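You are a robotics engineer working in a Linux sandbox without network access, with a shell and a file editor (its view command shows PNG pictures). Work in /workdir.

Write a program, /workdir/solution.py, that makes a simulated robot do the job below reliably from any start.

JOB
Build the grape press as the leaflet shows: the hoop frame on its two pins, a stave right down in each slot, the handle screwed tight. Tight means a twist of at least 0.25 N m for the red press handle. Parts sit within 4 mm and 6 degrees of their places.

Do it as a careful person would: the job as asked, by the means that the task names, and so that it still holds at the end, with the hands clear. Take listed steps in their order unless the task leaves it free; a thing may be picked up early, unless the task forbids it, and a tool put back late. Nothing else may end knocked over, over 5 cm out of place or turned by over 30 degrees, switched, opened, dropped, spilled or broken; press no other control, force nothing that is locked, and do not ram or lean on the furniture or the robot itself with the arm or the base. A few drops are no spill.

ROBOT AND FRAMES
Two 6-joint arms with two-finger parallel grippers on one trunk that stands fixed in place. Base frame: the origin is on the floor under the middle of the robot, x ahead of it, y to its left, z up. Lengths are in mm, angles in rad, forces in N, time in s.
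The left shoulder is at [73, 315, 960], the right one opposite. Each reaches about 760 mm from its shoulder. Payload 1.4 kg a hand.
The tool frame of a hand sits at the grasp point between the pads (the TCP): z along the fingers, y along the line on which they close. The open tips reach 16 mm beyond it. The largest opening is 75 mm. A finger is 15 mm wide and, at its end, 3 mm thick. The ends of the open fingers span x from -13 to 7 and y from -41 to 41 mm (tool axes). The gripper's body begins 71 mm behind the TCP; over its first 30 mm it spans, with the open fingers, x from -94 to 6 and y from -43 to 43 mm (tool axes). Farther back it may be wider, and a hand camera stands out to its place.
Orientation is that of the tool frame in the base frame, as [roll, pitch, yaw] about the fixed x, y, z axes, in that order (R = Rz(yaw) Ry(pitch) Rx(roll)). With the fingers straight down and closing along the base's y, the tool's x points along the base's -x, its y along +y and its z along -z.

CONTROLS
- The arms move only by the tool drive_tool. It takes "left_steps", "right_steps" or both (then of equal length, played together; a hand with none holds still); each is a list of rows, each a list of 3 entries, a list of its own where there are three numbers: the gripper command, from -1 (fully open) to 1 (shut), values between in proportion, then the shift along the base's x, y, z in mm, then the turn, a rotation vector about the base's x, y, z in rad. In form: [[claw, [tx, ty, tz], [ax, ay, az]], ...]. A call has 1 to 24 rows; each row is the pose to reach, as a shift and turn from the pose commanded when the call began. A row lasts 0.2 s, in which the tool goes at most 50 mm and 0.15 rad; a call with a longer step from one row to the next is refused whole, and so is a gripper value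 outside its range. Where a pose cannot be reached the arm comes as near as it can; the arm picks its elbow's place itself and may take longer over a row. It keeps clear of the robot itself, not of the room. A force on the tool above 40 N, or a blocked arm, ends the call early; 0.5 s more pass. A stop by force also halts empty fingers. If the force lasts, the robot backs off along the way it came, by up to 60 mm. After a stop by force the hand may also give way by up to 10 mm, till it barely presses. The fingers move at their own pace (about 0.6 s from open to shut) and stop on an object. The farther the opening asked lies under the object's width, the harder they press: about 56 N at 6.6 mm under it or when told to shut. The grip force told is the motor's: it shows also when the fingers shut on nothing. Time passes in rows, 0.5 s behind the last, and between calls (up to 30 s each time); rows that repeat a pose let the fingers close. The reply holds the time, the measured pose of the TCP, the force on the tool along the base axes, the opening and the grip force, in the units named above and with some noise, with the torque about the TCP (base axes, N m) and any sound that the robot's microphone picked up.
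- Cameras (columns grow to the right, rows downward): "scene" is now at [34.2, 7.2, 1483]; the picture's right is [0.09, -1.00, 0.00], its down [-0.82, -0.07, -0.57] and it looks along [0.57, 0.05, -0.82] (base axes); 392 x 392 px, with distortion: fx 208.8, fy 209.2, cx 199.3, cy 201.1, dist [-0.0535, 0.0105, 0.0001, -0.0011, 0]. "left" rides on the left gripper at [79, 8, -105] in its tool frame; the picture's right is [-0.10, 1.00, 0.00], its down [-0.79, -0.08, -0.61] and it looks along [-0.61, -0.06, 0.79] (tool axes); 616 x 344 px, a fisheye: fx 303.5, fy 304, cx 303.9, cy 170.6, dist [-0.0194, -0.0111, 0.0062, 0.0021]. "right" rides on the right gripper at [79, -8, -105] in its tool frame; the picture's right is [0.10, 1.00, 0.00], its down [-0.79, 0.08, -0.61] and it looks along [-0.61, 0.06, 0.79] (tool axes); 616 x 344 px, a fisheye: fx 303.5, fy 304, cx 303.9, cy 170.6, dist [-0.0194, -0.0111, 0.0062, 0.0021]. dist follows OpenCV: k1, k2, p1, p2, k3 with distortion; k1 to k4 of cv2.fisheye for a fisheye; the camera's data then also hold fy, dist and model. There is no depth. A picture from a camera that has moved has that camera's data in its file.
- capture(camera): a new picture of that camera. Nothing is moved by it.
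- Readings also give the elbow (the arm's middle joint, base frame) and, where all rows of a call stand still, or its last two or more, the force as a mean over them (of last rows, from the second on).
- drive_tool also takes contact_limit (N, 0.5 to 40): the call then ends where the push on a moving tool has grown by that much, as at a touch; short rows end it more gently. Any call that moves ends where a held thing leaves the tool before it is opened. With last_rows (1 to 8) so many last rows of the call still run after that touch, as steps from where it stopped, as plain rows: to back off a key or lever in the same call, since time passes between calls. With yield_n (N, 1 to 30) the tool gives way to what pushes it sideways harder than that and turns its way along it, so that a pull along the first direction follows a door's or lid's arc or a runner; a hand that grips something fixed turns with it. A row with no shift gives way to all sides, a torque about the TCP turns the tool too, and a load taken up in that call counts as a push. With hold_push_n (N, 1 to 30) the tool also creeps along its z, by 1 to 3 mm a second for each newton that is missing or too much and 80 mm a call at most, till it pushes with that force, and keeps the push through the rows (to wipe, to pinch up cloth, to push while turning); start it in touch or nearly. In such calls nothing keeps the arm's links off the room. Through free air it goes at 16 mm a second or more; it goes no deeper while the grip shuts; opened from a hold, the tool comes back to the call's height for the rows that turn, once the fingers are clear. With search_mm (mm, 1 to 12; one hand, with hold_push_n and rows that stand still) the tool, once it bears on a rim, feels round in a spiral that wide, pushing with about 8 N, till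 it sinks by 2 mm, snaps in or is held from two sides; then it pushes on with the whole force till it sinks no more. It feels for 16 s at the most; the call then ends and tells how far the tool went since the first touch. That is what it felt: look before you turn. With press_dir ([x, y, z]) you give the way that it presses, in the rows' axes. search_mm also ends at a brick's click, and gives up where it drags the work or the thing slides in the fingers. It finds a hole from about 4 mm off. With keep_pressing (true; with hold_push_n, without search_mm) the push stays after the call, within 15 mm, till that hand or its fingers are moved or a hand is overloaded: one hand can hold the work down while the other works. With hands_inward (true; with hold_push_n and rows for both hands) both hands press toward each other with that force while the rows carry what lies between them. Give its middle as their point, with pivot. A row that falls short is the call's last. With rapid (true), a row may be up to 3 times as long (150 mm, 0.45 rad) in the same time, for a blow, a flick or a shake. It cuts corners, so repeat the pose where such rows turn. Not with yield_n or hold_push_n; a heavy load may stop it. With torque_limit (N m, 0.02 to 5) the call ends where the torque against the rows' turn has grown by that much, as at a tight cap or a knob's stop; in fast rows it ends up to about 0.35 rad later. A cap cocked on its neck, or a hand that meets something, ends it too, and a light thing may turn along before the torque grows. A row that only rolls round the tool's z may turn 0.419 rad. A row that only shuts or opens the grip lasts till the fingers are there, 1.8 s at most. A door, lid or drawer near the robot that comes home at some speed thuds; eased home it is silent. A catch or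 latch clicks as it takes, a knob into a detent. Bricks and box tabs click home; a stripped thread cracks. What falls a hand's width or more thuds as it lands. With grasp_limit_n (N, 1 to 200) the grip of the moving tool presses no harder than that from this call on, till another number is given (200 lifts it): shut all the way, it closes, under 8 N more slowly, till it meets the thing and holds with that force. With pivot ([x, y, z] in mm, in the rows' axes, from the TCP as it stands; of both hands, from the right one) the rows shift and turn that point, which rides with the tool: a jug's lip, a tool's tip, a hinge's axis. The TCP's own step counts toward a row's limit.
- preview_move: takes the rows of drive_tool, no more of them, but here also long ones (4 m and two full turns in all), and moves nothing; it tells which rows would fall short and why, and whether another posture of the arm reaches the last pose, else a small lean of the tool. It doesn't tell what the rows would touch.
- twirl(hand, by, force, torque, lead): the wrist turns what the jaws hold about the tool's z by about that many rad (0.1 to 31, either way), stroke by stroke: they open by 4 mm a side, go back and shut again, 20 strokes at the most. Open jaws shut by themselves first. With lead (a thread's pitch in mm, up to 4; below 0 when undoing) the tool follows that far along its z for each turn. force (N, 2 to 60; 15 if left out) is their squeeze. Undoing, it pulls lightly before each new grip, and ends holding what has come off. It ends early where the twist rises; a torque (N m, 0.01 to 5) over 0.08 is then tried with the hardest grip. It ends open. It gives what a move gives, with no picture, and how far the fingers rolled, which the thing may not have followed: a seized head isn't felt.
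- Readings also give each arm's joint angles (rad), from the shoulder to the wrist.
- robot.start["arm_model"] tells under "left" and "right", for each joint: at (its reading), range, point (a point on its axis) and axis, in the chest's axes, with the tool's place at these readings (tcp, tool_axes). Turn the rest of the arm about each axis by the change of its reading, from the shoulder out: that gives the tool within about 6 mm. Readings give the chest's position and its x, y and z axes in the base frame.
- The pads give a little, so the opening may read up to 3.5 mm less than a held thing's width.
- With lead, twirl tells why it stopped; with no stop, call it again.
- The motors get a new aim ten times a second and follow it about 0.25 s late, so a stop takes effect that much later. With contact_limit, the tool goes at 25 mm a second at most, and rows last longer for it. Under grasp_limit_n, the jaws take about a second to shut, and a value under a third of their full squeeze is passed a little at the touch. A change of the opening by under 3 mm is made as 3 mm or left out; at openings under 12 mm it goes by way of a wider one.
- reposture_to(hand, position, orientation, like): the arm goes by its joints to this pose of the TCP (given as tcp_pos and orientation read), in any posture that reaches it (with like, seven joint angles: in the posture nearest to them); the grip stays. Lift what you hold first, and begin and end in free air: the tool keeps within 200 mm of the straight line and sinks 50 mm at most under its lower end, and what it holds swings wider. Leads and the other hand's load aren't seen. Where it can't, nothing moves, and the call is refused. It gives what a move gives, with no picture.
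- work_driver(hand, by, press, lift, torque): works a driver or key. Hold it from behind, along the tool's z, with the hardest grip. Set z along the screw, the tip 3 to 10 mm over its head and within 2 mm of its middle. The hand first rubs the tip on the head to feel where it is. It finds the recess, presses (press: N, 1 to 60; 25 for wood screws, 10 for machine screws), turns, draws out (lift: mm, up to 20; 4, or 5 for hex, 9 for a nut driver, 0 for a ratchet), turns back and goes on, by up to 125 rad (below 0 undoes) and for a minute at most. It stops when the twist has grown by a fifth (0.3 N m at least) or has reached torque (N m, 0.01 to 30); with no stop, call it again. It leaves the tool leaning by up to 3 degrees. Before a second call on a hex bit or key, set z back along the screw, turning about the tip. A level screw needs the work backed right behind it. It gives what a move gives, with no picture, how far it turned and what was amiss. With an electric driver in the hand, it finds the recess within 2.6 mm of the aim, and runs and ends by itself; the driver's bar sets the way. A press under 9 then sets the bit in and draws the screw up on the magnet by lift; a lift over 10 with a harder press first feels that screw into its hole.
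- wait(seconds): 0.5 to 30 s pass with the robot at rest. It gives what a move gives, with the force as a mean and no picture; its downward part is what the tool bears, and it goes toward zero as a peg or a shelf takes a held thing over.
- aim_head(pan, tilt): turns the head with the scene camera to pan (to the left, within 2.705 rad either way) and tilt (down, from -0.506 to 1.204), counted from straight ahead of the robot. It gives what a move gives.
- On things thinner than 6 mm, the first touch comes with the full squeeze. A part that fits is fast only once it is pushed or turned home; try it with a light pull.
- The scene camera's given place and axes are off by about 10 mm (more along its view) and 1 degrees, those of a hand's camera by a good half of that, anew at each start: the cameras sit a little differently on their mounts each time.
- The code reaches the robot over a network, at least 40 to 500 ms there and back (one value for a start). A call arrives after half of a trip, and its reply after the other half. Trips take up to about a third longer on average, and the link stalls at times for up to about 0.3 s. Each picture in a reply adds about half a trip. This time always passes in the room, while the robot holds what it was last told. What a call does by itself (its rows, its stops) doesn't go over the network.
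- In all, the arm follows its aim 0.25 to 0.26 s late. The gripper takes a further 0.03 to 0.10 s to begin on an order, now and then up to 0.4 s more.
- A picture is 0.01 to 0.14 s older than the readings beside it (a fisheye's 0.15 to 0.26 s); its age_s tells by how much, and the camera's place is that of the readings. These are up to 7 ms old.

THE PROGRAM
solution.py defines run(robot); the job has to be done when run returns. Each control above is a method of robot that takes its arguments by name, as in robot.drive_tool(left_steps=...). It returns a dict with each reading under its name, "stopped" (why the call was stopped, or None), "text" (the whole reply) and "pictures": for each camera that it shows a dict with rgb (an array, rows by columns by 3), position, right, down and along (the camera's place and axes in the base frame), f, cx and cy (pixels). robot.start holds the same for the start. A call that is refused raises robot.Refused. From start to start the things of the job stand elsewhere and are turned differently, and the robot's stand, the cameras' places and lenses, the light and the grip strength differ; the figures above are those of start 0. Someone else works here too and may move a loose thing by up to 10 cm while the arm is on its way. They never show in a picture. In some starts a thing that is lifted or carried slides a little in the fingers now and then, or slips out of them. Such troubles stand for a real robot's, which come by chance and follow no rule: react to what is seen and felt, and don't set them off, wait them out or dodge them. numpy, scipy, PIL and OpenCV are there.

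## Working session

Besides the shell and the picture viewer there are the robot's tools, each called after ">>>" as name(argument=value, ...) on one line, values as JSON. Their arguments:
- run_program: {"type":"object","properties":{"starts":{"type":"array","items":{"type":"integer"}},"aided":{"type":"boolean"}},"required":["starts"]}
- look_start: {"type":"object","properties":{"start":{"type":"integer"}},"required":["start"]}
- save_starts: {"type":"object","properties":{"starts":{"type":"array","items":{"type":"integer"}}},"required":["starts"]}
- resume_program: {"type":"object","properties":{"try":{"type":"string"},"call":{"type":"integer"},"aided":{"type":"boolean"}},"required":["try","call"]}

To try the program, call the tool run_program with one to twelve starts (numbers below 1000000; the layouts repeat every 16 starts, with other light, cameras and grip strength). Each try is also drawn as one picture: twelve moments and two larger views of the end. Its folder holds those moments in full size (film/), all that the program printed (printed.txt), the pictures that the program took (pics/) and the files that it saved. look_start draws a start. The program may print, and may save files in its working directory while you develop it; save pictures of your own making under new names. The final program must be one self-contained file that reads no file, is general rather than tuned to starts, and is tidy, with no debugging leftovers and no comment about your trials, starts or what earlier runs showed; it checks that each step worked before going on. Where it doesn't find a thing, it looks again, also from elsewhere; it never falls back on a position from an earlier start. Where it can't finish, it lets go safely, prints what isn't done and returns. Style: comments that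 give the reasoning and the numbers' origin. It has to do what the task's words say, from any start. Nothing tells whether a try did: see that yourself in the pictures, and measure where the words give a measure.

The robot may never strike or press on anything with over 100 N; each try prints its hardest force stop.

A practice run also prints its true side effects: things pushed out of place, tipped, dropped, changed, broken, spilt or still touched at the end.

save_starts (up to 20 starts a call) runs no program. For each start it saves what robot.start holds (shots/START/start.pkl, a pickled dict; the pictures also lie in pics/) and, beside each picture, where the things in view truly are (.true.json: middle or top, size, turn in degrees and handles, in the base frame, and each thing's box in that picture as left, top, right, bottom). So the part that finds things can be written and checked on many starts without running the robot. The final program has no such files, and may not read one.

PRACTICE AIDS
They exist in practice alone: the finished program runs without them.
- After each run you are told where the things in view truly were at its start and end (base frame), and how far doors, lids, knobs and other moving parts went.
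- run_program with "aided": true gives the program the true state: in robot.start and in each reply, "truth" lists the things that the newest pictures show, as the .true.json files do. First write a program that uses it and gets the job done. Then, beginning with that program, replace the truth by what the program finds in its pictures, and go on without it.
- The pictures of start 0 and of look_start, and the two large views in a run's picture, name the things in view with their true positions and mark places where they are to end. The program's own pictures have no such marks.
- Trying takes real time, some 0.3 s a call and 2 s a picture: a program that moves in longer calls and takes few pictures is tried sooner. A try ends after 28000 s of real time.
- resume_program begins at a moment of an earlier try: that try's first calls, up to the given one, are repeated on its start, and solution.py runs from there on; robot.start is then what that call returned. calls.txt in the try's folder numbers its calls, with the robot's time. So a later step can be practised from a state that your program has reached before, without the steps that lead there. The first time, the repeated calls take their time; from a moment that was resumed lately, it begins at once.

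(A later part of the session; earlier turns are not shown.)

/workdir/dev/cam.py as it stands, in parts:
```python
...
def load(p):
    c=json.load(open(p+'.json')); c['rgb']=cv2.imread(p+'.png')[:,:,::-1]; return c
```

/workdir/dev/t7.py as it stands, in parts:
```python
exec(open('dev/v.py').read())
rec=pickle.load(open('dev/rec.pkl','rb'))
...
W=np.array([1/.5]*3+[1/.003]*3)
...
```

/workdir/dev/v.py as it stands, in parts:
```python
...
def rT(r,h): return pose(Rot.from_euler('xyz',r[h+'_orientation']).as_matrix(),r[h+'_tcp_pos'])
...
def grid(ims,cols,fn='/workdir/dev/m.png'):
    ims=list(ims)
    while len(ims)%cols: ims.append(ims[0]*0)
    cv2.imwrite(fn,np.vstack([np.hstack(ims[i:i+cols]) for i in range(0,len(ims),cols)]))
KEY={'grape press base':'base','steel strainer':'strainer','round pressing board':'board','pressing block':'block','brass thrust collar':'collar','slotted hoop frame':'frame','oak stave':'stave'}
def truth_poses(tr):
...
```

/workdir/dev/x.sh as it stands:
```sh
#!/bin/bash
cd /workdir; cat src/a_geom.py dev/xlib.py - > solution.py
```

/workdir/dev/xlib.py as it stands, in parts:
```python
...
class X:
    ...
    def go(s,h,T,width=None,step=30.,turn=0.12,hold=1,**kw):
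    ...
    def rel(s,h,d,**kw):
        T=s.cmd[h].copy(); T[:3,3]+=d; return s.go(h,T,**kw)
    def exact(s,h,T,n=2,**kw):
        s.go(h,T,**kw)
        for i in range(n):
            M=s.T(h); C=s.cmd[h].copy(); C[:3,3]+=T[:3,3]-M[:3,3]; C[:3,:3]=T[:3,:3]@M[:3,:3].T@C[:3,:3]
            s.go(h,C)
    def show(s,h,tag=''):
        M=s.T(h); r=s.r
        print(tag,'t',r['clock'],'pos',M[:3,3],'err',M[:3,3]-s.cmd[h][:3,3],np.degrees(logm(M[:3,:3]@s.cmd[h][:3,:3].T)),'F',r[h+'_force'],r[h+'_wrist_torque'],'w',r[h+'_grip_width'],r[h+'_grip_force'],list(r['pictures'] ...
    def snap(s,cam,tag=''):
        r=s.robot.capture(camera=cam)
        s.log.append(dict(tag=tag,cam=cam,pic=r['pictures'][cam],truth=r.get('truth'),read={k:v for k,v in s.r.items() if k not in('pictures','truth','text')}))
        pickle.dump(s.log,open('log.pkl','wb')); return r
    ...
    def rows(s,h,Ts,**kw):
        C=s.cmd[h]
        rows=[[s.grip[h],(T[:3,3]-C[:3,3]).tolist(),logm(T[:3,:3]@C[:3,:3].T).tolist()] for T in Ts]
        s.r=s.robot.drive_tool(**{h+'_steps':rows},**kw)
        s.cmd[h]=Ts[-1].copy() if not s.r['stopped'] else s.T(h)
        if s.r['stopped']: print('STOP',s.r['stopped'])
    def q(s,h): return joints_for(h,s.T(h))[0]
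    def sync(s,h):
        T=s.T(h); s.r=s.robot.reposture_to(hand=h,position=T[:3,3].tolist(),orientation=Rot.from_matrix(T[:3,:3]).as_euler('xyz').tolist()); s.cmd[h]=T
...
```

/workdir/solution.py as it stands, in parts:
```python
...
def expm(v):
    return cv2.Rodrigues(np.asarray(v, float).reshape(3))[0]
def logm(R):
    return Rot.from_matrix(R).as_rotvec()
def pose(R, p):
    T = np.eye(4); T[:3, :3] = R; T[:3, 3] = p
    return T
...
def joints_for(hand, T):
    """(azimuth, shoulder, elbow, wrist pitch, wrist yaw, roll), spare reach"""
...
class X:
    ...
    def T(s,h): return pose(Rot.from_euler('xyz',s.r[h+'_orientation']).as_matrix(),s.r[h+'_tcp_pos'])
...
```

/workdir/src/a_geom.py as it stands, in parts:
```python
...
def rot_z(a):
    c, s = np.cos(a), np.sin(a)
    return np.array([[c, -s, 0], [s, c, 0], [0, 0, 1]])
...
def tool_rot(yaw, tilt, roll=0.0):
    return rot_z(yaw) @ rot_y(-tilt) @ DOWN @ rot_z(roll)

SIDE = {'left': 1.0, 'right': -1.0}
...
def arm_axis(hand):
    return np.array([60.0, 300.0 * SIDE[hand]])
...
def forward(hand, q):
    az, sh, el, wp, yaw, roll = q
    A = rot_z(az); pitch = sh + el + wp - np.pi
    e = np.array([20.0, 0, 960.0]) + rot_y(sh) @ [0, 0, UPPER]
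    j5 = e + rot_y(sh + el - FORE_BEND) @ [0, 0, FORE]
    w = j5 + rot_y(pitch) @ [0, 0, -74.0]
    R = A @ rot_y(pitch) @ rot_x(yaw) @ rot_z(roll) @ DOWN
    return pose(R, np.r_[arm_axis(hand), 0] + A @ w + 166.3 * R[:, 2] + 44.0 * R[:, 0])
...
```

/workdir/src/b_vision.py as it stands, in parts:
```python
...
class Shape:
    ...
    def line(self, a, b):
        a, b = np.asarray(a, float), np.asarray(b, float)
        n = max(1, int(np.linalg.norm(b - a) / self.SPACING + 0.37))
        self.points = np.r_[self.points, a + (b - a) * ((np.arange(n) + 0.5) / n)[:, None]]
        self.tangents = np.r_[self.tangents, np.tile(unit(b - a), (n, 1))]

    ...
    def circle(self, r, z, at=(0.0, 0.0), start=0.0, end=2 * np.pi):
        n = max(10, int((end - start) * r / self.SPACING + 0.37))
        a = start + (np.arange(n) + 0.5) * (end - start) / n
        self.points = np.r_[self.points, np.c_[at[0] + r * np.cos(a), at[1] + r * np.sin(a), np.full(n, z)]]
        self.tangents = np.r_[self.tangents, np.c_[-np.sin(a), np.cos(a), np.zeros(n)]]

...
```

```bash
cd /workdir
ls shots/0 shots/0/pics; cat shots/0/pics/*scene*.true.json | head -60; cat > dev/lay.py <<'E'
exec(open('dev/v.py').read())
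ims=[]
for s in range(16):
    tr={}
    for f in glob.glob(f'shots/{s}/pics/*.true.json'):
        j=json.load(open(f)); j=j if isinstance(j,list) else j.get('things',j)
        for t in j: tr[(t['name'],tuple(np.round(t['centre'][:2])))]=t
    im=np.full((330,480,3),255,np.uint8); k=0.34
    f=lambda p:(int(240-p[1]*k-20),int(320-p[0]*k))
    for h in SIDE:
        for r,c in((491,(0,200,0)),(617,(0,200,255)),(690,(0,0,255))): cv2.circle(im,f(arm_axis(h)),int(r*k),c,1)
    for t in tr.values():
        n=KEY.get(t['name'],'handle'); R=rot_z(np.radians(t['yaw'])); p=np.array([*t['centre'][:2],0.])
        if n=='base': p+=R@[0,12,0]; cv2.circle(im,f(p),int(112*k),(0,0,200),2); cv2.line(im,f(p),f(p+R@[0,-136,0]),(0,0,200),2)
        elif n=='frame': cv2.circle(im,f(p),int(76*k),(60,60,60),2); cv2.line(im,f(p+R@[100,0,0]),f(p-R@[100,0,0]),(60,60,60),2)
        elif n in('strainer','board','collar'): cv2.circle(im,f(p),int((56 if n!='collar' else 20)*k),{'strainer':(160,160,160),'board':(30,120,200),'collar':(0,200,200)}[n],-1)
        else:
            hx,hy={'block':(48,17),'stave':(13,5),'handle':(64,8)}[n]
            cv2.fillPoly(im,[np.array([f(p+R@[a*hx,b*hy,0]) for a,b in((1,1),(1,-1),(-1,-1),(-1,1))])],(30,120,200) if n!='handle' else (0,0,255))
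    cv2.putText(im,str(s),(5,20),0,.7,(0,0,0),2); cv2.rectangle(im,(0,0),(479,329),(0,0,0)); ims.append(im)
grid(ims,4)
E
python3 dev/lay.py
```

```text
shots/0:
pics
start.pkl

shots/0/pics:
000_left.json
000_left.png
000_left.true.json
000_right.json
000_right.png
000_right.true.json
000_scene.json
000_scene.png
000_scene.true.json
{"time_s": 0.0, "things": [{"name": "grape press base", "centre": [635.0, 61.0, 830.0], "size": [224.0, 248.0, 180.0], "yaw": -88.0, "tilt": 0, "foot_top_z": [740.0, 920.0], "box": [174, 166, 208, 203]}, {"name": "steel strainer", "centre": [707.0, -171.0, 751.0], "size": [112.0, 112.0, 22.0], "yaw": -100.0, "tilt": 0, "foot_top_z": [740.0, 762.0]}, {"name": "round pressing board", "centre": [751.0, -352.0, 755.0], "size": [112.0, 112.0, 30.0], "yaw": 110.0, "tilt": 0, "foot_top_z": [740.0, 770.0]}, {"name": "pressing block", "centre": [510.0, -376.0, 749.0], "size": [96.0, 34.0, 18.0], "yaw": 18.0, "tilt": 0, "foot_top_z": [740.0, 758.0]}, {"name": "pressing block", "centre": [412.0, 48.0, 749.0], "size": [96.0, 34.0, 18.0], "yaw": -118.0, "tilt": 0, "foot_top_z": [740.0, 758.0], "box": [186, 222, 211, 242]}, {"name": "pressing block", "centre": [496.0, -135.0, 749.0], "size": [96.0, 34.0, 18.0], "yaw": 86.0, "tilt": 0, "foot_top_z": [740.0, 758.0], "box": [247, 213, 256, 223]}, {"name": "brass thrust collar", "centre": [557.0, -173.0, 751.0], "size": [40.0, 40.0, 22.0], "yaw": 102.0, "tilt": 0, "foot_top_z": [740.0, 762.0], "box": [247, 200, 257, 210]}, {"name": "slotted hoop frame", "centre": [629.0, 327.0, 782.0], "size": [204.0, 159.0, 84.0], "yaw": -104.0, "tilt": 0, "foot_top_z": [740.0, 824.0], "box": [120, 162, 163, 200]}, {"name": "oak stave", "centre": [435.0, 449.0, 802.0], "size": [26.0, 10.0, 115.0], "yaw": -93.0, "tilt": 0, "foot_top_z":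 [745.0, 860.0], "box": [87, 204, 103, 220]}, {"name": "oak stave", "centre": [432.0, 407.0, 802.0], "size": [26.0, 10.0, 115.0], "yaw": -93.0, "tilt": 0, "foot_top_z": [745.0, 860.0], "box": [98, 206, 114, 221]}, {"name": "oak stave", "centre": [430.0, 365.0, 802.0], "size": [26.0, 10.0, 115.0], "yaw": -93.0, "tilt": 0, "foot_top_z": [745.0, 860.0], "box": [109, 206, 123, 221]}, {"name": "oak stave", "centre": [428.0, 323.0, 802.0], "size": [26.0, 10.0, 115.0], "yaw": -93.0, "tilt": 0, "foot_top_z": [745.0, 860.0], "box": [119, 207, 133, 223]}, {"name": "oak stave", "centre": [425.0, 281.0, 802.0], "size": [26.0, 10.0, 115.0], "yaw": -93.0, "tilt": 0, "foot_top_z": [745.0, 860.0], "box": [130, 209, 143, 224]}, {"name": "oak stave", "centre": [423.0, 239.0, 802.0], "size": [26.0, 10.0, 115.0], "yaw": -93.0, "tilt": 0, "foot_top_z": [745.0, 860.0], "box": [142, 210, 153, 226]}, {"name": "oak stave", "centre": [487.0, 446.0, 802.0], "size": [26.0, 10.0, 115.0], "yaw": -93.0, "tilt": 0, "foot_top_z": [745.0, 860.0], "box": [94, 193, 109, 208]}, {"name": "oak stave", "centre": [484.0, 404.0, 802.0], "size": [26.0, 10.0, 115.0], "yaw": -93.0, "tilt": 0, "foot_top_z": [745.0, 860.0], "box": [103, 194, 118, 209]}]}
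```

View /workdir/dev/m.png

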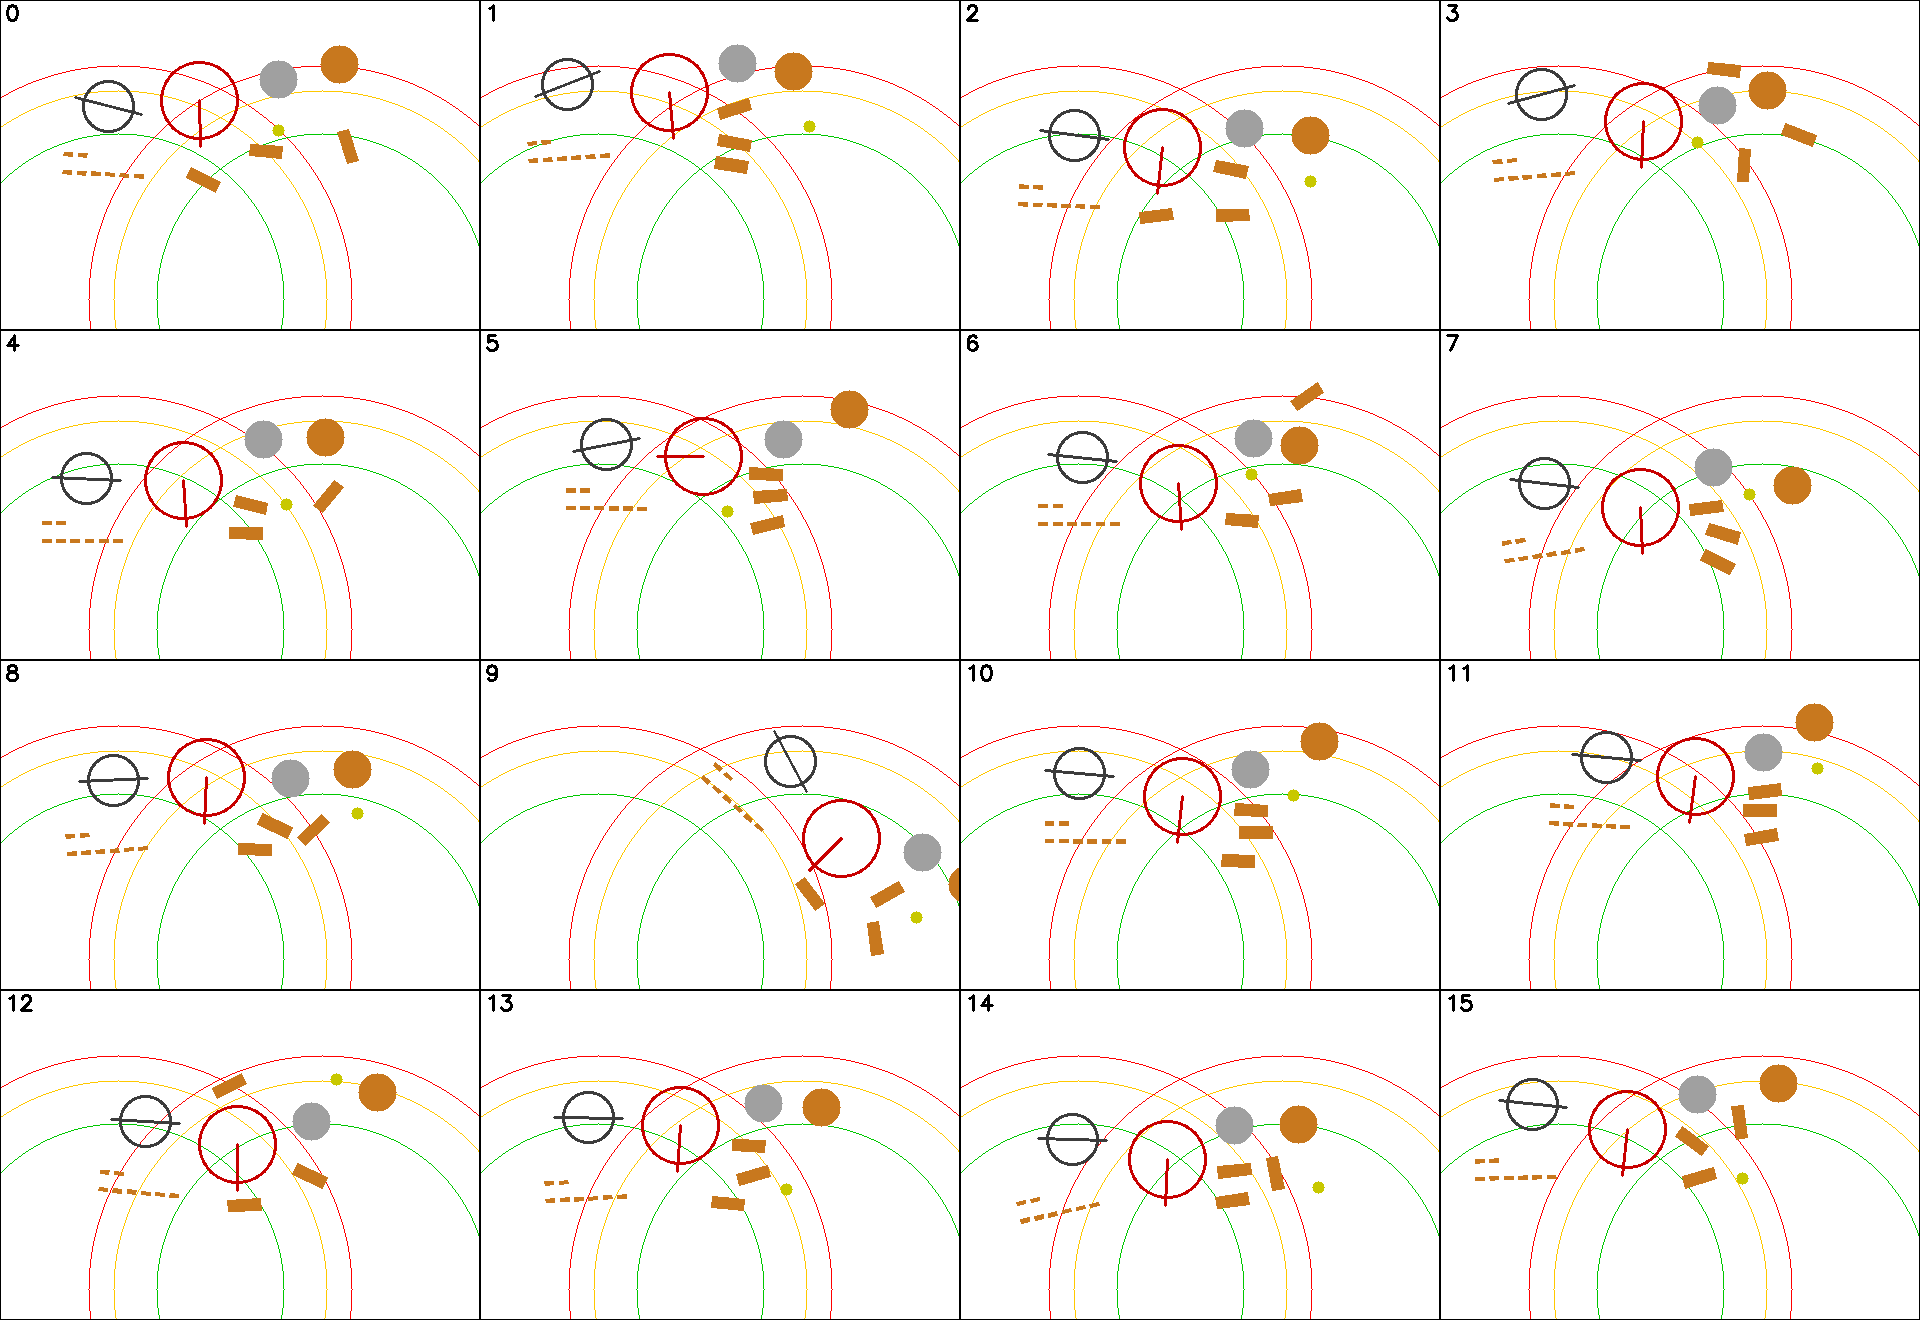

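```bash
cd /workdir; tail -32 runs/008_start7/solution.py; python3 - <<'E'
src=open('dev/t7.py').read().split('import itertools')[0]
exec(src)
prev={}
for r in rec:
    k=(r['s'],r['h']); 
    if k in prev:
        P=prev[k]; d=r['R'][:3,3]-P[:3,3]; w=logm(r['R'][:3,:3]@P[:3,:3].T); B=pose(expm(-.15*w)@r['R'][:3,:3],r['R'][:3,3]-.15*d)
        r['sg']=np.clip((r['q']-joints_for(r['h'],B)[0])/.004,-1,1)
    else: r['sg']=np.zeros(6)
    prev[k]=r['R']
f0=feats
def feats(r):
    F=f0(r); F['lash']=(F['joint'][0]*r['sg'],np.ones(6)*.003); return F
for names in (['joint','baseT','baseR','toolR','toolT','lash'],['joint','baseT','baseR','toolR','toolT','lash','sag'],['joint','baseT','baseR','toolR','toolT','lash','len'],['joint','baseT','baseR','toolR','toolT','lash','sag','gain','len']):
  print('=====',names)
  for s in (7,13):
   for h in SIDE:
    rr=[r for r in rec if r['s']==s and r['h']==h]; Fs=[feats(r) for r in rr]
    y=np.concatenate([np.r_[r['T'][:3,3]-r['R'][:3,3],logm(r['T'][:3,:3]@r['R'][:3,:3].T)]*W for r in rr])
    sg=np.concatenate([Fs[0][n][1] for n in names]); A=np.vstack([np.hstack([F[n][0] for n in names])*W[:,None] for F in Fs])*sg
    x=np.linalg.solve(A.T@A+np.eye(len(sg)),A.T@y); e=(y-A@x).reshape(-1,6)/W; x=x*sg
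    print(s,h[0],'rms',e[:,:3].std(0),np.round(e[:,3:].std(0)*1e3,1),' x',np.round(np.where(sg<1,x*1e3,x))[:16].astype(int),np.round(np.where(sg<1,x*1e3,x),1)[16:])
E
```

```text
def views(h,target,dist,zmin,rng,n,tilt=(-0.2,0.7),yaw=1.3):
    out=[]; az=np.arctan2(*(np.array(target[:2])-arm_axis(h))[::-1])
    for i in range(20000):
        R=tool_rot(az+rng.uniform(-yaw,yaw),rng.uniform(*tilt))@rot_x(rng.uniform(-.25,.25))
        a=rng.uniform(0.33,0.5); d=R@np.array([-np.sin(a),0,np.cos(a)])
        cam=np.array(target)-d*rng.uniform(*dist); p=cam-R@[79,0,-105]; T=pose(R,p)
        if min(p[2],cam[2]-10)>zmin and okq(h,T) and p[0]>150 and cam[0]>120: out.append(T)
        if len(out)==n: break
    out.sort(key=lambda T:joints_for(h,T)[0][5])
    return out
def run(robot):
    x=X(robot); rng=np.random.default_rng(0)
    x.go('right',pose(tool_rot(-0.5,0.3),[250,-450,1000]))
    tr=robot.start['truth']; get=lambda n:[t for t in tr if n in t['name']]
    h='left'
    for w in (75,50,25,10,0,75):
        x.go(h,pose(tool_rot(0,0.7),[400,400,1000]),width=w,hold=5); x.snap(h,'fing')
    for T in views(h,get('frame')[0]['centre'],(170,300),890,rng,12):
        x.go(h,T,hold=3); x.snap(h,'frame')
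    x.rel(h,[0,0,70])
    for T in views(h,np.array(get('base')[0]['centre'])+[0,0,-20],(230,330),960,rng,12):
        x.go(h,T,hold=3); x.snap(h,'base')
    x.go(h,pose(tool_rot(0.5,0.3),[250,450,1000]))
    h='right'
    for w in (75,50,25,10,0,75):
        x.go(h,pose(tool_rot(0,0.7),[400,-400,1000]),width=w,hold=5); x.snap(h,'fing')
    for T in views(h,np.array(get('base')[0]['centre'])+[0,0,-20],(230,330),960,rng,12):
        x.go(h,T,hold=3); x.snap(h,'base')
    x.go(h,pose(tool_rot(0,0.3),[400,-300,1000]))
    for T in views(h,[430,-280,750],(170,280),820,rng,14):
        x.go(h,T,hold=3); x.snap(h,'parts')
    x.go(h,pose(tool_rot(-0.5,0.3),[250,-450,1000])); x.snap('scene')
===== ['joint', 'baseT', 'baseR', 'toolR', 'toolT', 'lash']
7 l rms [0.51 0.57 0.38] [1.7 2.1 1.5]  x [  0  17   6 -40   0  13  -7   1   2   3 -14   4   6   0   0  -5] [-2.9 -1.3 -1.1 -0.8 -0.8 -3.2]
7 r rms [0.41 0.52 0.55] [3.3 3.6 1.3]  x [  4  15   6  42  -4  17  11  -3  -1  -5 -13   3   2  -1   0  -5] [-3.4 -0.6  0.2 -0.6 -1.4 -0. ]
13 l rms [0.35 0.74 0.35] [1.6 1.8 1.6]  x [  3  16  -3  26 -30  37   6   6   4   3  -3  -8  -1   0   1  -4] [-2.3 -0.8  1.   0.5 -1.4 -1.8]
13 r rms [1.5  0.7  1.48] [2.8 3.8 2.2]  x [ -5  19  10 -83  11 -43 -17  -4   6 -10 -18   4   0   0   1  -3] [-1.9  1.1 -0.7 -2.1 -0.3 -0.3]
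===== ['joint', 'baseT', 'baseR', 'toolR', 'toolT', 'lash', 'sag']
7 l rms [0.45 0.53 0.31] [1.8 2.1 1.5]  x [  0  20   0 -38   0  12  -8   1   3   2 -14   4   6   0   0  -4] [-2.9 -1.  -0.9 -0.3 -1.  -3.1 -2.6  1.4 11.6]
7 r rms [0.36 0.47 0.44] [3.3 3.1 1.2]  x [  1  20   1  44  -3  20  10  -2   0  -6 -14   2   1   0   0  -3] [-3.1  0.2  0.7  0.2 -1.4 -0.4 -5.6 -1.4 20. ]
13 l rms [0.37 0.73 0.29] [1.6 1.9 1.6]  x [  3  22   1  25 -31  37   6   6   5   4  -3  -8  -1   0   1  -4] [-2.3 -0.5  1.   0.5 -1.5 -1.8 -6.6 -3.4 -1.1]
13 r rms [1.62 0.77 1.22] [2.9 3.1 2.1]  x [ -5   8  31 -81  10 -43 -17  -4   6  -9 -16   4   0   0   1  -2] [ -1.8   0.7  -0.8  -1.9  -0.4  -0.4  12.3 -26.1   4.9]
===== ['joint', 'baseT', 'baseR', 'toolR', 'toolT', 'lash', 'len']
7 l rms [0.37 0.46 0.26] [1.8 2.  1.5]  x [  3   9   1 -26   0  10  -8   0  -3   3 -14   4   6   1   1  -3] [-2.8 -1.8 -2.1 -1.3 -1.4 -3.1  4.3  0.9  0.4]
7 r rms [0.32 0.45 0.36] [2.8 3.1 1.4]  x [  3   7  15  43  -1  18  11  -3  -2  -8 -15   2   1  -1   0  -4] [-3.3 -0.2  0.1 -0.5 -1.5 -0.6  1.2  2.2  0.4]
13 l rms [0.36 0.69 0.25] [1.5 1.8 1.6]  x [  8   9  -3  34 -31  33   5   5   0   4  -3  -7  -1   0   1  -3] [-2.2 -0.7  0.5  0.2 -1.7 -1.7  2.2  1.  -1.6]
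13 r rms [1.53 0.67 1.02] [2.9 3.9 2.1]  x [ -8   7  -9 -53  11 -40 -19  -2  -6  -9 -17   4   0   1   1  -1] [-1.9  1.2 -0.2 -1.2 -0.4  0.1  7.6 -0.3 -0.8]
===== ['joint', 'baseT', 'baseR', 'toolR', 'toolT', 'lash', 'sag', 'gain', 'len']
7 l rms [0.38 0.46 0.24] [1.7 1.5 1.1]  x [  2   9 -11 -25  -2   9  -9   0  -1   3 -16   5   4   0   1  -2] [-2.7 -1.6 -2.1 -1.2 -0.9 -2.   4.8  7.   5.6 -1.4 -0.5  2.   0.  -9.5 -1.6  3.7  1.2  0.5]
7 r rms [0.31 0.44 0.22] [1.8 1.6 0.9]  x [  4   6  20  31  -2  18  10  -3   2  -7 -16   3  -2   0   0  -2] [ -3.   -0.2   0.4   0.   -0.9  -0.5   3.   -2.1  23.3  -1.7   3.5  -0.4   6.  -10.5  -0.1   1.    3.2   0.2]
13 l rms [0.37 0.68 0.26] [1.3 1.7 1.2]  x [  8  11  -2  31 -32  32   5   5   1   4  -5  -7  -2   0   1  -2] [-2.1 -0.7  0.5  0.2 -1.  -0.7 -2.4  0.1  4.4 -0.7  1.9  0.2  1.3 -8.4 -1.5  2.1  1.2 -1.4]
13 r rms [1.05 0.67 0.6 ] [2.7 2.5 1.8]  x [ -8   4  59 -24   7 -39 -21  -3  -7  -4 -15   3  -3   0   0   0] [ -1.9   0.5   0.1  -0.8   0.4   0.1 -48.1  -1.2 -12.   -1.3  23.9 -26.5 -32.   -7.8   0.    8.7   4.8  -0.3]
```

```bash
cd /workdir; dev/x.sh <<'E'
def run(robot):
    x=X(robot); tr=robot.start['truth']; get=lambda n,t=None:[q for q in (t or tr) if n in q['name']]
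    def where(n):
        t=get(n,x.snap('scene')['truth']); print('   truth',[(q['centre'],q['yaw'],q['tilt']) for q in t]); return t[0]
    x.go('right',pose(tool_rot(-0.5,0.3),[250,-450,1000]))
    b=get('base')[0]; c=np.array(b['centre'])+rot_z(np.radians(b['yaw']))@[0,12,0]; h='left'; print(b)
    az=np.arctan2(*(c[:2]-arm_axis(h))[::-1]); R=tool_rot(az,0.95); e=np.array([np.cos(az),np.sin(az),0])
    x.go(h,pose(R,[*(c-60*e)[:2],980]),width=60); x.exact(h,pose(R,[*(c-60*e)[:2],870])); x.exact(h,pose(R,[*(c-3*e)[:2],850])); x.show(h,'at'); x.snap(h)
    x.go(h,x.cmd[h],width=0,hold=5); x.show(h,'shut')
    for k in range(5):
        x.rel(h,[0,0,8],step=4,hold=3); x.show(h,'lift')
    x.snap(h); where('base')
    x.rel(h,[-90,0,0],step=8,hold=3); x.show(h,'pull'); where('base')
    x.rel(h,[0,0,-40],step=4,hold=3); x.show(h,'down'); x.go(h,x.cmd[h],width=60,hold=5); where('base')
    x.rel(h,[0,0,130]); x.go(h,pose(tool_rot(0.5,0.3),[250,450,1000]))
    h='right'
    for name,top,off in (('board',755.4,38),('strainer',743.4,38),('block',758,30)):
        tr=x.snap('scene')['truth']; t=max(get(name),key=lambda q:q['centre'][0]); c=np.array(t['centre']); az=np.arctan2(*(c[:2]-arm_axis(h))[::-1]); e=np.array([np.cos(az),np.sin(az),0]); R=tool_rot(az,0.75)
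        x.go(h,pose(R,[*(c-100*e)[:2],900]),width=0)
        x.go(h,pose(R,[*(c-100*e)[:2],830]),width=0)
        tr=x.snap(h)['truth']; t=min(get(name),key=lambda q:np.linalg.norm(np.array(q['centre'])-c)); c=np.array(t['centre']); print(t)
        d=e if name!='block' else rot_z(np.radians(t['yaw']))[:,0]; d=d*np.sign(d@e)
        p=c-off*d-7*e; x.exact(h,pose(R,[*p[:2],top+16+20])); x.show(h,'hover')
        x.rel(h,[0,0,-40],step=4,contact_limit=5); x.show(h,'touch'); x.sync(h)
        x.rel(h,[0,0,-7],hold=3); x.show(h,'press'); x.snap(h)
        x.rel(h,-70*e,step=8,hold=2); x.show(h,'drag'); x.snap(h); x.rel(h,[0,0,120]); x.go(h,pose(tool_rot(-0.5,0.3),[250,-450,1000])); where(name)
E
```

```text
(no output)
```

>>> run_program(starts=[8], aided=true)

```text
start 8: the program ran to its end; ended at 105 s after 72 calls; force stops 0; side effects: none; picture: runs/009_start8/film.png
truly, at the start (base frame, mm): grape press base middle [584.0, 41.0, 830.0], turned -92.0 degrees; steel strainer middle [594.0, -207.0, 751.0], turned -77.0 degrees; round pressing board middle [620.0, -389.0, 755.0], turned -74.0 degrees; pressing block middle [441.0, -275.0, 749.0], turned -46.0 degrees; pressing block middle [453.0, -162.0, 749.0], turned -115.0 degrees; pressing block middle [384.0, -103.0, 749.0], turned -92.0 degrees; brass thrust collar middle [489.0, -405.0, 751.0], turned 98.0 degrees; slotted hoop frame middle [588.0, 312.0, 782.0], turned -87.0 degrees; oak stave middle [371.0, 436.0, 802.0], turned -86.0 degrees; oak stave middle [374.0, 394.0, 802.0], turned -86.0 degrees; oak stave middle [377.0, 352.0, 802.0], turned -86.0 degrees; oak stave middle [380.0, 310.0, 802.0], turned -86.0 degrees; oak stave middle [384.0, 268.0, 802.0],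 turned -86.0 degrees; oak stave middle [387.0, 226.0, 802.0], turned -86.0 degrees; oak stave middle [423.0, 440.0, 802.0], turned -86.0 degrees; oak stave middle [426.0, 398.0, 802.0], turned -86.0 degrees
truly, at the end (base frame, mm): grape press base middle [518.0, 71.0, 830.0], turned -79.0 degrees; steel strainer middle [535.0, -216.0, 751.0], turned -77.0 degrees; round pressing board middle [625.0, -389.0, 755.0], turned -74.0 degrees; pressing block middle [441.0, -275.0, 749.0], turned -46.0 degrees; pressing block middle [464.0, -158.0, 749.0], turned -114.0 degrees; pressing block middle [384.0, -103.0, 749.0], turned -92.0 degrees; brass thrust collar middle [489.0, -405.0, 751.0], turned 98.0 degrees; slotted hoop frame middle [588.0, 312.0, 782.0], turned -87.0 degrees; oak stave middle [371.0, 436.0, 802.0], turned -86.0 degrees; oak stave middle [374.0, 394.0, 802.0], turned -86.0 degrees; oak stave middle [377.0, 352.0, 802.0], turned -86.0 degrees; oak stave middle [380.0, 310.0, 802.0], turned -86.0 degrees; oak stave middle [384.0, 268.0, 802.0], turned -86.0 degrees; oak stave middle [387.0, 226.0, 802.0], turned -86.0 degrees; oak stave middle [423.0, 440.0, 802.0], turned -86.0 degrees; oak stave middle [426.0, 398.0, 802.0], turned -86.0 degrees
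 4.1 ] [ 0.17 -0.2  -0.21] F [-0.8, -0.3, 0.8] [-0.01, -0.01, 0.02] w 0.0 40.3 
STOP stopped in row 9 (right hand): the force on the tool changed by as much as was asked; the commanded pose now lies on the row's line, as far along as the tool got
touch t 52.1 pos [ 587.1 -382.   774.9] err [0. 0. 0.] [0. 0. 0.] F [0.1, -0.2, 1.4] [-0.02, 0.06, 0.0] w 0.0 40.0 
press t 54.4 pos [ 588.7 -383.2  775. ] err [ 1.6 -1.2  7.1] [-0.08 -0.51 -0.11] F [-0.3, -0.1, 0.1] [-0.03, 0.1, 0.01] w 0.0 39.9 
drag t 57.4 pos [ 515.  -370.7  761.4] err [-2.97  0.31 -6.5 ] [ 0.15  0.96 -0.11] F [1.7, -0.9, -1.1] [0.02, 0.02, -0.02] w 0.0 39.8 
   truth [([625.0, -389.0, 755.0], -74.0, 0)]
{'name': 'steel strainer', 'centre': [594.0, -207.0, 751.0], 'size': [112.0, 112.0, 22.0], 'yaw': -77.0, 'tilt': 0, 'foot_top_z': [740.0, 762.0]}
hover t 71.0 pos [ 550.3 -214.4  779. ] err [-0.4  -1.04  1.3 ] [ 0.21 -0.02 -0.42] F [0.2, -0.7, -0.3] [0.0, -0.02, -0.01] w 0.0 40.3 
STOP stopped in row 7 (right hand): the force on the tool changed by as much as was asked; the commanded pose now lies on the row's line, as far along as the tool got
touch t 73.0 pos [ 552.2 -213.8  762.7] err [0. 0. 0.] [0. 0. 0.] F [-0.4, 1.0, 1.0] [-0.02, 0.05, -0.02] w 0.0 40.3 
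press t 75.2 pos [ 554.9 -214.2  762.5] err [ 2.7 -0.4  6.8] [ 0.12 -0.68 -0.11] F [-0.1, 0.7, 1.2] [0.02, 0.05, 0.0] w 0.0 39.8 
drag t 78.3 pos [ 493.  -224.3  762.2] err [9.76 1.51 6.5 ] [ 0.39 -2.2   0.  ] F [1.6, -0.3, 0.0] [-0.02, -0.02, 0.01] w 0.0 40.0 
   truth [([535.0, -216.0, 751.0], -77.0, 0)]
{'name': 'pressing block', 'centre': [453.0, -162.0, 749.0], 'size': [96.0, 34.0, 18.0], 'yaw': -115.0, 'tilt': 0, 'foot_top_z': [740.0, 758.0]}
hover t 91.9 pos [ 435.3 -190.8  794.2] err [-0.95 -0.77  1.4 ] [ 0.22 -0.04 -0.3 ] F [-1.1, 0.2, 0.6] [0.0, -0.02, -0.04] w 0.0 39.8 
STOP stopped in row 11 (right hand): the force on the tool changed by as much as was asked; the commanded pose now lies on the row's line, as far along as the tool got
touch t 94.8 pos [ 457.8 -184.3  776.7] err [0. 0. 0.] [0. 0. 0.] F [0.0, -0.5, 0.4] [0.0, -0.04, 0.02] w 0.0 40.4 
press t 97.0 pos [ 460.7 -183.4  775.6] err [2.9 0.9 5.9] [ 0.28 -0.87  0.07] F [-0.9, -0.3, 1.4] [0.03, 0.0, -0.01] w 0.0 39.6 
drag t 100.1 pos [ 389.9 -208.1  765.2] err [-1.85 -0.61 -4.5 ] [-0.17  0.91 -0.34] F [-0.1, 0.8, -1.3] [-0.03, 0.05, -0.04] w 0.0 39.7 
   truth [([441.0, -275.0, 749.0], -46.0, 0), ([464.0, -158.0, 749.0], -114.0, 0), ([384.0, -103.0, 749.0], -92.0, 0)]
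```

```bash
cd /workdir; cat runs/009_start8/printed.txt | head -22
```

```text
{'name': 'grape press base', 'centre': [584.0, 41.0, 830.0], 'size': [224.0, 248.0, 180.0], 'yaw': -92.0, 'tilt': 0, 'foot_top_z': [740.0, 920.0]}
at t 15.0 pos [593.4  41.5 849. ] err [-0.28  0.24  4.1 ] [-0.27 -0.51 -0.23] F [-0.9, 0.9, -1.0] [-0.03, 0.02, -0.01] w 60.1 0.0 
shut t 17.4 pos [592.8  40.2 849. ] err [-0.88 -1.06  4.1 ] [-0.2  -0.29 -0.39] F [-1.1, -0.8, 0.2] [0.21, -0.12, 0.09] w 13.5 51.7 
lift t 19.1 pos [592.7  40.2 849.5] err [-0.98 -1.06 -3.4 ] [-0.06 -0.16 -0.41] F [2.6, -2.8, -3.9] [0.14, -0.07, 0.02] w 13.2 52.2 
lift t 20.7 pos [592.4  40.2 849.9] err [ -1.28  -1.06 -11.  ] [ 0.13 -0.   -0.38] F [5.9, -2.9, -7.1] [0.06, -0.06, 0.02] w 13.2 52.2 
lift t 22.3 pos [591.7  40.4 850.7] err [ -1.98  -0.86 -18.2 ] [ 0.45  0.42 -0.41] F [7.2, -3.8, -9.1] [0.11, -0.14, 0.02] w 13.2 52.3 
lift t 24.0 pos [590.9  40.6 851.3] err [ -2.78  -0.66 -25.6 ] [ 0.72  0.8  -0.44] F [5.9, -4.1, -9.6] [0.08, -0.12, 0.06] w 13.2 51.7 
lift t 25.6 pos [589.2  40.5 851.7] err [ -4.48  -0.76 -33.2 ] [ 1.13  1.62 -0.55] F [6.9, -4.6, -9.7] [0.14, -0.15, 0.06] w 13.2 52.0 
   truth [([580.0, 41.0, 830.0], -94.0, 0)]
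pull t 29.6 pos [515.6  67.4 855.2] err [ 11.92  26.14 -29.7 ] [3.11 1.02 4.7 ] F [11.1, 0.8, -8.8] [-0.07, 0.19, 0.05] w 13.5 51.9 
   truth [([511.0, 70.0, 834.0], -79.0, 4)]
down t 33.0 pos [519.9  68.2 850.2] err [16.22 26.94  5.3 ] [ 1.58 -1.6   5.4 ] F [4.7, 6.4, 0.5] [-0.59, 0.44, -0.27] w 13.5 52.5 
   truth [([518.0, 71.0, 830.0], -79.0, 0)]
{'name': 'round pressing board', 'centre': [620.0, -389.0, 755.0], 'size': [112.0, 112.0, 30.0], 'yaw': -74.0, 'tilt': 0, 'foot_top_z': [740.0, 770.0]}
hover t 49.6 pos [ 575.8 -382.4  791.1] err [-0.67 -2.59  4.1 ] [ 0.17 -0.2  -0.21] F [-0.8, -0.3, 0.8] [-0.01, -0.01, 0.02] w 0.0 40.3 
STOP stopped in row 9 (right hand): the force on the tool changed by as much as was asked; the commanded pose now lies on the row's line, as far along as the tool got
touch t 52.1 pos [ 587.1 -382.   774.9] err [0. 0. 0.] [0. 0. 0.] F [0.1, -0.2, 1.4] [-0.02, 0.06, 0.0] w 0.0 40.0 
press t 54.4 pos [ 588.7 -383.2  775. ] err [ 1.6 -1.2  7.1] [-0.08 -0.51 -0.11] F [-0.3, -0.1, 0.1] [-0.03, 0.1, 0.01] w 0.0 39.9 
drag t 57.4 pos [ 515.  -370.7  761.4] err [-2.97  0.31 -6.5 ] [ 0.15  0.96 -0.11] F [1.7, -0.9, -1.1] [0.02, 0.02, -0.02] w 0.0 39.8 
   truth [([625.0, -389.0, 755.0], -74.0, 0)]
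{'name': 'steel strainer', 'centre': [594.0, -207.0, 751.0], 'size': [112.0, 112.0, 22.0], 'yaw': -77.0, 'tilt': 0, 'foot_top_z': [740.0, 762.0]}
hover t 71.0 pos [ 550.3 -214.4  779. ] err [-0.4  -1.04  1.3 ] [ 0.21 -0.02 -0.42] F [0.2, -0.7, -0.3] [0.0, -0.02, -0.01] w 0.0 40.3 
```

View /workdir/runs/009_start8/film.png

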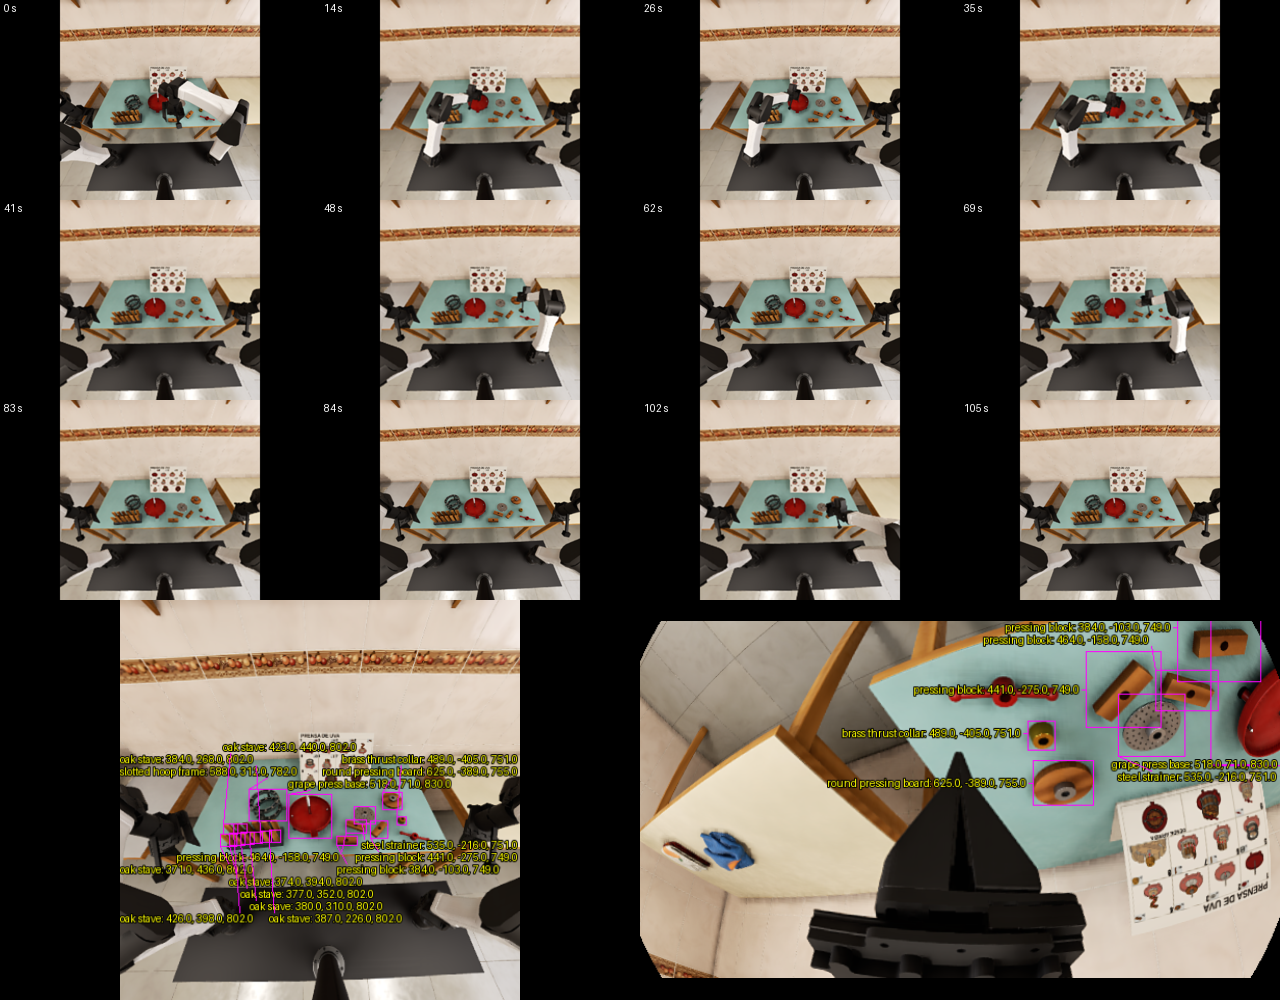

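```bash
cd /workdir
python3 - <<'E'
exec(open('dev/v.py').read())
import re
def jac(h,q):
    T=forward(h,q); J=np.zeros((6,6))
    for i in range(6):
        T1=forward(h,q+1e-5*np.eye(6)[i]); J[:3,i]=(T1[:3,3]-T[:3,3])/1e-5; J[3:,i]=logm(T1[:3,:3]@T[:3,:3].T)/1e-5
    return J
c=np.array([584,41,830.])+rot_z(np.radians(-92))@[0,12,0]; az=np.arctan2(*(c[:2]-arm_axis('left'))[::-1])
L=pickle.load(open('runs/009_start8/log.pkl','rb'))
for ln in open('runs/009_start8/printed.txt').read().split('\n')[1:12]:
    if ' pos ' not in ln: continue
    A=[np.array(a.replace(',',' ').split(),float) for a in re.findall(r'\[([^\]]*)\]',ln)]
    p,e,w,F,M=A
    if ln.startswith('at'):
        Rr=rT(L[0]['read'],'left')[:3,:3]; Rc=expm(-np.radians(w))@Rr
    Tc=pose(Rc,p-e); T=pose(expm(np.radians(w))@Rc,p); q=joints_for('left',T)[0]; dq=joints_for('left',Tc)[0]-q; J=jac('left',q)
    tau=-(J[:3].T@F/1e3+J[3:].T@M)
    print(ln[:5],np.round(dq*1e3),tau,np.round(tau/dq))
E
grep -n "drive" runs/009_start8/calls.txt | head -3 | cut -c1-400
```

```text
at t  [ -1.  12. -11.   9.   4.   3.] [-0.24 -0.71 -0.75 -0.39 -0.04 -0.  ] [199. -60.  68. -42.  -9.  -2.]
shut  [ 1. 11. -6.  1.  5.  3.] [ 0.62  0.06 -0.1  -0.06 -0.01  0.09] [633.   6.  17. -57.  -3.  33.]
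lift  [  1.  -4. -10.  17.   5.   4.] [ 0.8  -1.84 -0.45 -0.02  0.12  0.05] [599. 448.  44.  -1.  26.  15.]
lift  [  2. -18. -16.  33.   2.   4.] [-0.01 -3.31 -0.76  0.01 -0.06  0.05] [ -4. 182.  49.   0. -26.  12.]
lift  [  3. -31. -18.  39.   1.   6.] [ 0.13 -4.24 -1.02  0.03 -0.07  0.1 ] [ 46. 137.  57.   1. -58.  19.]
lift  [  3. -43. -23.  48.   0.   7.] [ 0.59 -4.64 -1.53 -0.22  0.06  0.01] [168. 108.  66.  -5. 239.   2.]
lift  [  5. -55. -23.  44.   1.   7.] [ 0.58 -4.56 -1.22  0.01  0.02  0.06] [120.  83.  53.   0.  35.   9.]
pull  [-36. -70.  -2.  29. -59.   2.] [-3.   -3.48 -0.2   0.18 -0.69  0.06] [ 82.  50. 111.   6.  12.  28.]
down  [-40.   7.   4.  -1. -66.  -1.] [-3.76  0.26  0.42  0.16 -0.64 -0.08] [  94.   37.  116. -271.   10.   57.]
1:1 3.6 s drive_tool
2:2 8.0 s drive_tool
3:3 9.7 s drive_tool
```

```bash
cd /workdir; dev/x.sh <<'E'
def jac(h,q):
    T=forward(h,q); J=np.zeros((6,6))
    for i in range(6):
        T1=forward(h,q+1e-5*np.eye(6)[i]); J[:3,i]=(T1[:3,3]-T[:3,3])/1e-2; J[3:,i]=logm(T1[:3,:3]@T[:3,:3].T)/1e-5
    return J
KP=np.array([80,80,80,10,10,10.])
def run(robot):
    x=X(robot); tr=robot.start['truth']; get=lambda n,t=None:[q for q in (t or tr) if n in q['name']]
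    def where(n):
        t=get(n,x.snap('scene')['truth']); print('   truth',[(q['centre'],q['yaw'],q['tilt']) for q in t]); return t[0]
    x.go('right',pose(tool_rot(-0.5,0.3),[250,-450,1000]))
    b=get('base')[0]; c=np.array(b['centre'])+rot_z(np.radians(b['yaw']))@[0,12,0]; h='left'; print(b)
    az=np.arctan2(*(c[:2]-arm_axis(h))[::-1]); R=tool_rot(az,0.8); e=np.array([np.cos(az),np.sin(az),0])
    x.go(h,pose(R,[*(c-60*e)[:2],980]),width=60); x.exact(h,pose(R,[*(c-60*e)[:2],870])); x.exact(h,pose(R,[*(c-3*e)[:2],850]))
    x.go(h,x.cmd[h],width=0,hold=5); q0=x.q(h); rec=[]
    for i in range(6):
        for s in (-1,1):
            q=q0+s*np.eye(6)[i]*[.04,.04,.04,.08,.08,.06][i]; x.go(h,forward(h,q),hold=2); x.r=robot.wait(seconds=2)
            qm=x.q(h); tau=-jac(h,qm).T@np.r_[x.r[h+'_force'],x.r[h+'_wrist_torque']]; rec.append((q-qm,tau)); print(i,s,np.round((q-qm)*1e3),tau)
    D=np.array([r[0] for r in rec]); Tq=np.array([r[1] for r in rec])
    for i in range(6): print(i,np.polyfit(D[:,i],Tq[:,i],1))
    x.go(h,forward(h,q0),width=60,hold=5); b=where('base'); c=np.array(b['centre'])+rot_z(np.radians(b['yaw']))@[0,12,0]
    x.rel(h,[-30,0,130]); R=tool_rot(0,0.35); p=c+[-88,0,0]
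    x.go(h,pose(R,[*p[:2],900]),width=70); x.exact(h,pose(R,[*p[:2],810])); x.snap(h)
    def wr(T,F):
        q=joints_for(h,T)[0]; return forward(h,q+jac(h,q).T@np.r_[F,0,0,0]/KP)
    x.rows(h,[wr(pose(R,[*p[:2],z]),[0,0,-3]) for z in (805,800,795,790,790,790)]); x.show(h,'floor'); x.snap(h)
    T=x.T(h); T[:3,:3]=R
    for F in (4,8,12,16,20,24,28):
        for k in range(2):
            T=pose(R,[x.T(h)[0,3]-4,p[1],T[2,3]]); x.rows(h,[wr(T,[-F,0,-3])]*4); x.show(h,'pull %d'%F)
        if x.T(h)[0,3]<p[0]-30: break
    where('base'); T0=x.T(h)
    x.rows(h,[wr(pose(R,[T0[0,3]-4*k,p[1],T[2,3]]),[-F,0,-3]) for k in range(1,16)]); x.show(h,'pulled'); x.snap(h)
    x.go(h,x.T(h)); x.rel(h,[15,0,40]); x.rel(h,[0,0,120]); x.go(h,pose(tool_rot(0.5,0.3),[250,450,1000])); where('base')
    h='right'
    for name,top,off in (('board',755.4,36),('strainer',743.4,36),('block',758,30)):
        tr=x.snap('scene')['truth']; t=max(get(name),key=lambda q:q['centre'][0]); c=np.array(t['centre']); az=np.arctan2(*(c[:2]-arm_axis(h))[::-1]); e=np.array([np.cos(az),np.sin(az),0]); R=tool_rot(az,0.75)
        x.go(h,pose(R,[*(c-100*e)[:2],900]),width=0)
        x.go(h,pose(R,[*(c-100*e)[:2],830]),width=0)
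        tr=x.snap(h)['truth']; t=min(get(name),key=lambda q:np.linalg.norm(np.array(q['centre'])-c)); c=np.array(t['centre']); print(t)
        d=e if name!='block' else rot_z(np.radians(t['yaw']))[:,0]; d=d*np.sign(d@e)
        p=c-off*d-7*e; x.exact(h,pose(R,[*p[:2],top+16+20])); x.show(h,'hover')
        x.rows(h,[wr(pose(R,[*p[:2],top+16+z]),[0,0,-F]) for z,F in ((15,0),(10,0),(5,1),(0,2),(0,4),(0,6),(0,6))]); x.show(h,'press'); x.snap(h); z=x.T(h)[2,3]
        x.rows(h,[wr(pose(R,[*(p-5*k*e)[:2],z]),-3*e+[0,0,-6]) for k in range(1,15)]); x.show(h,'drag'); x.snap(h)
        x.go(h,x.T(h)); x.rel(h,[0,0,120]); x.go(h,pose(tool_rot(-0.5,0.3),[250,-450,1000])); where(name)
E
```

```text
(no output)
```

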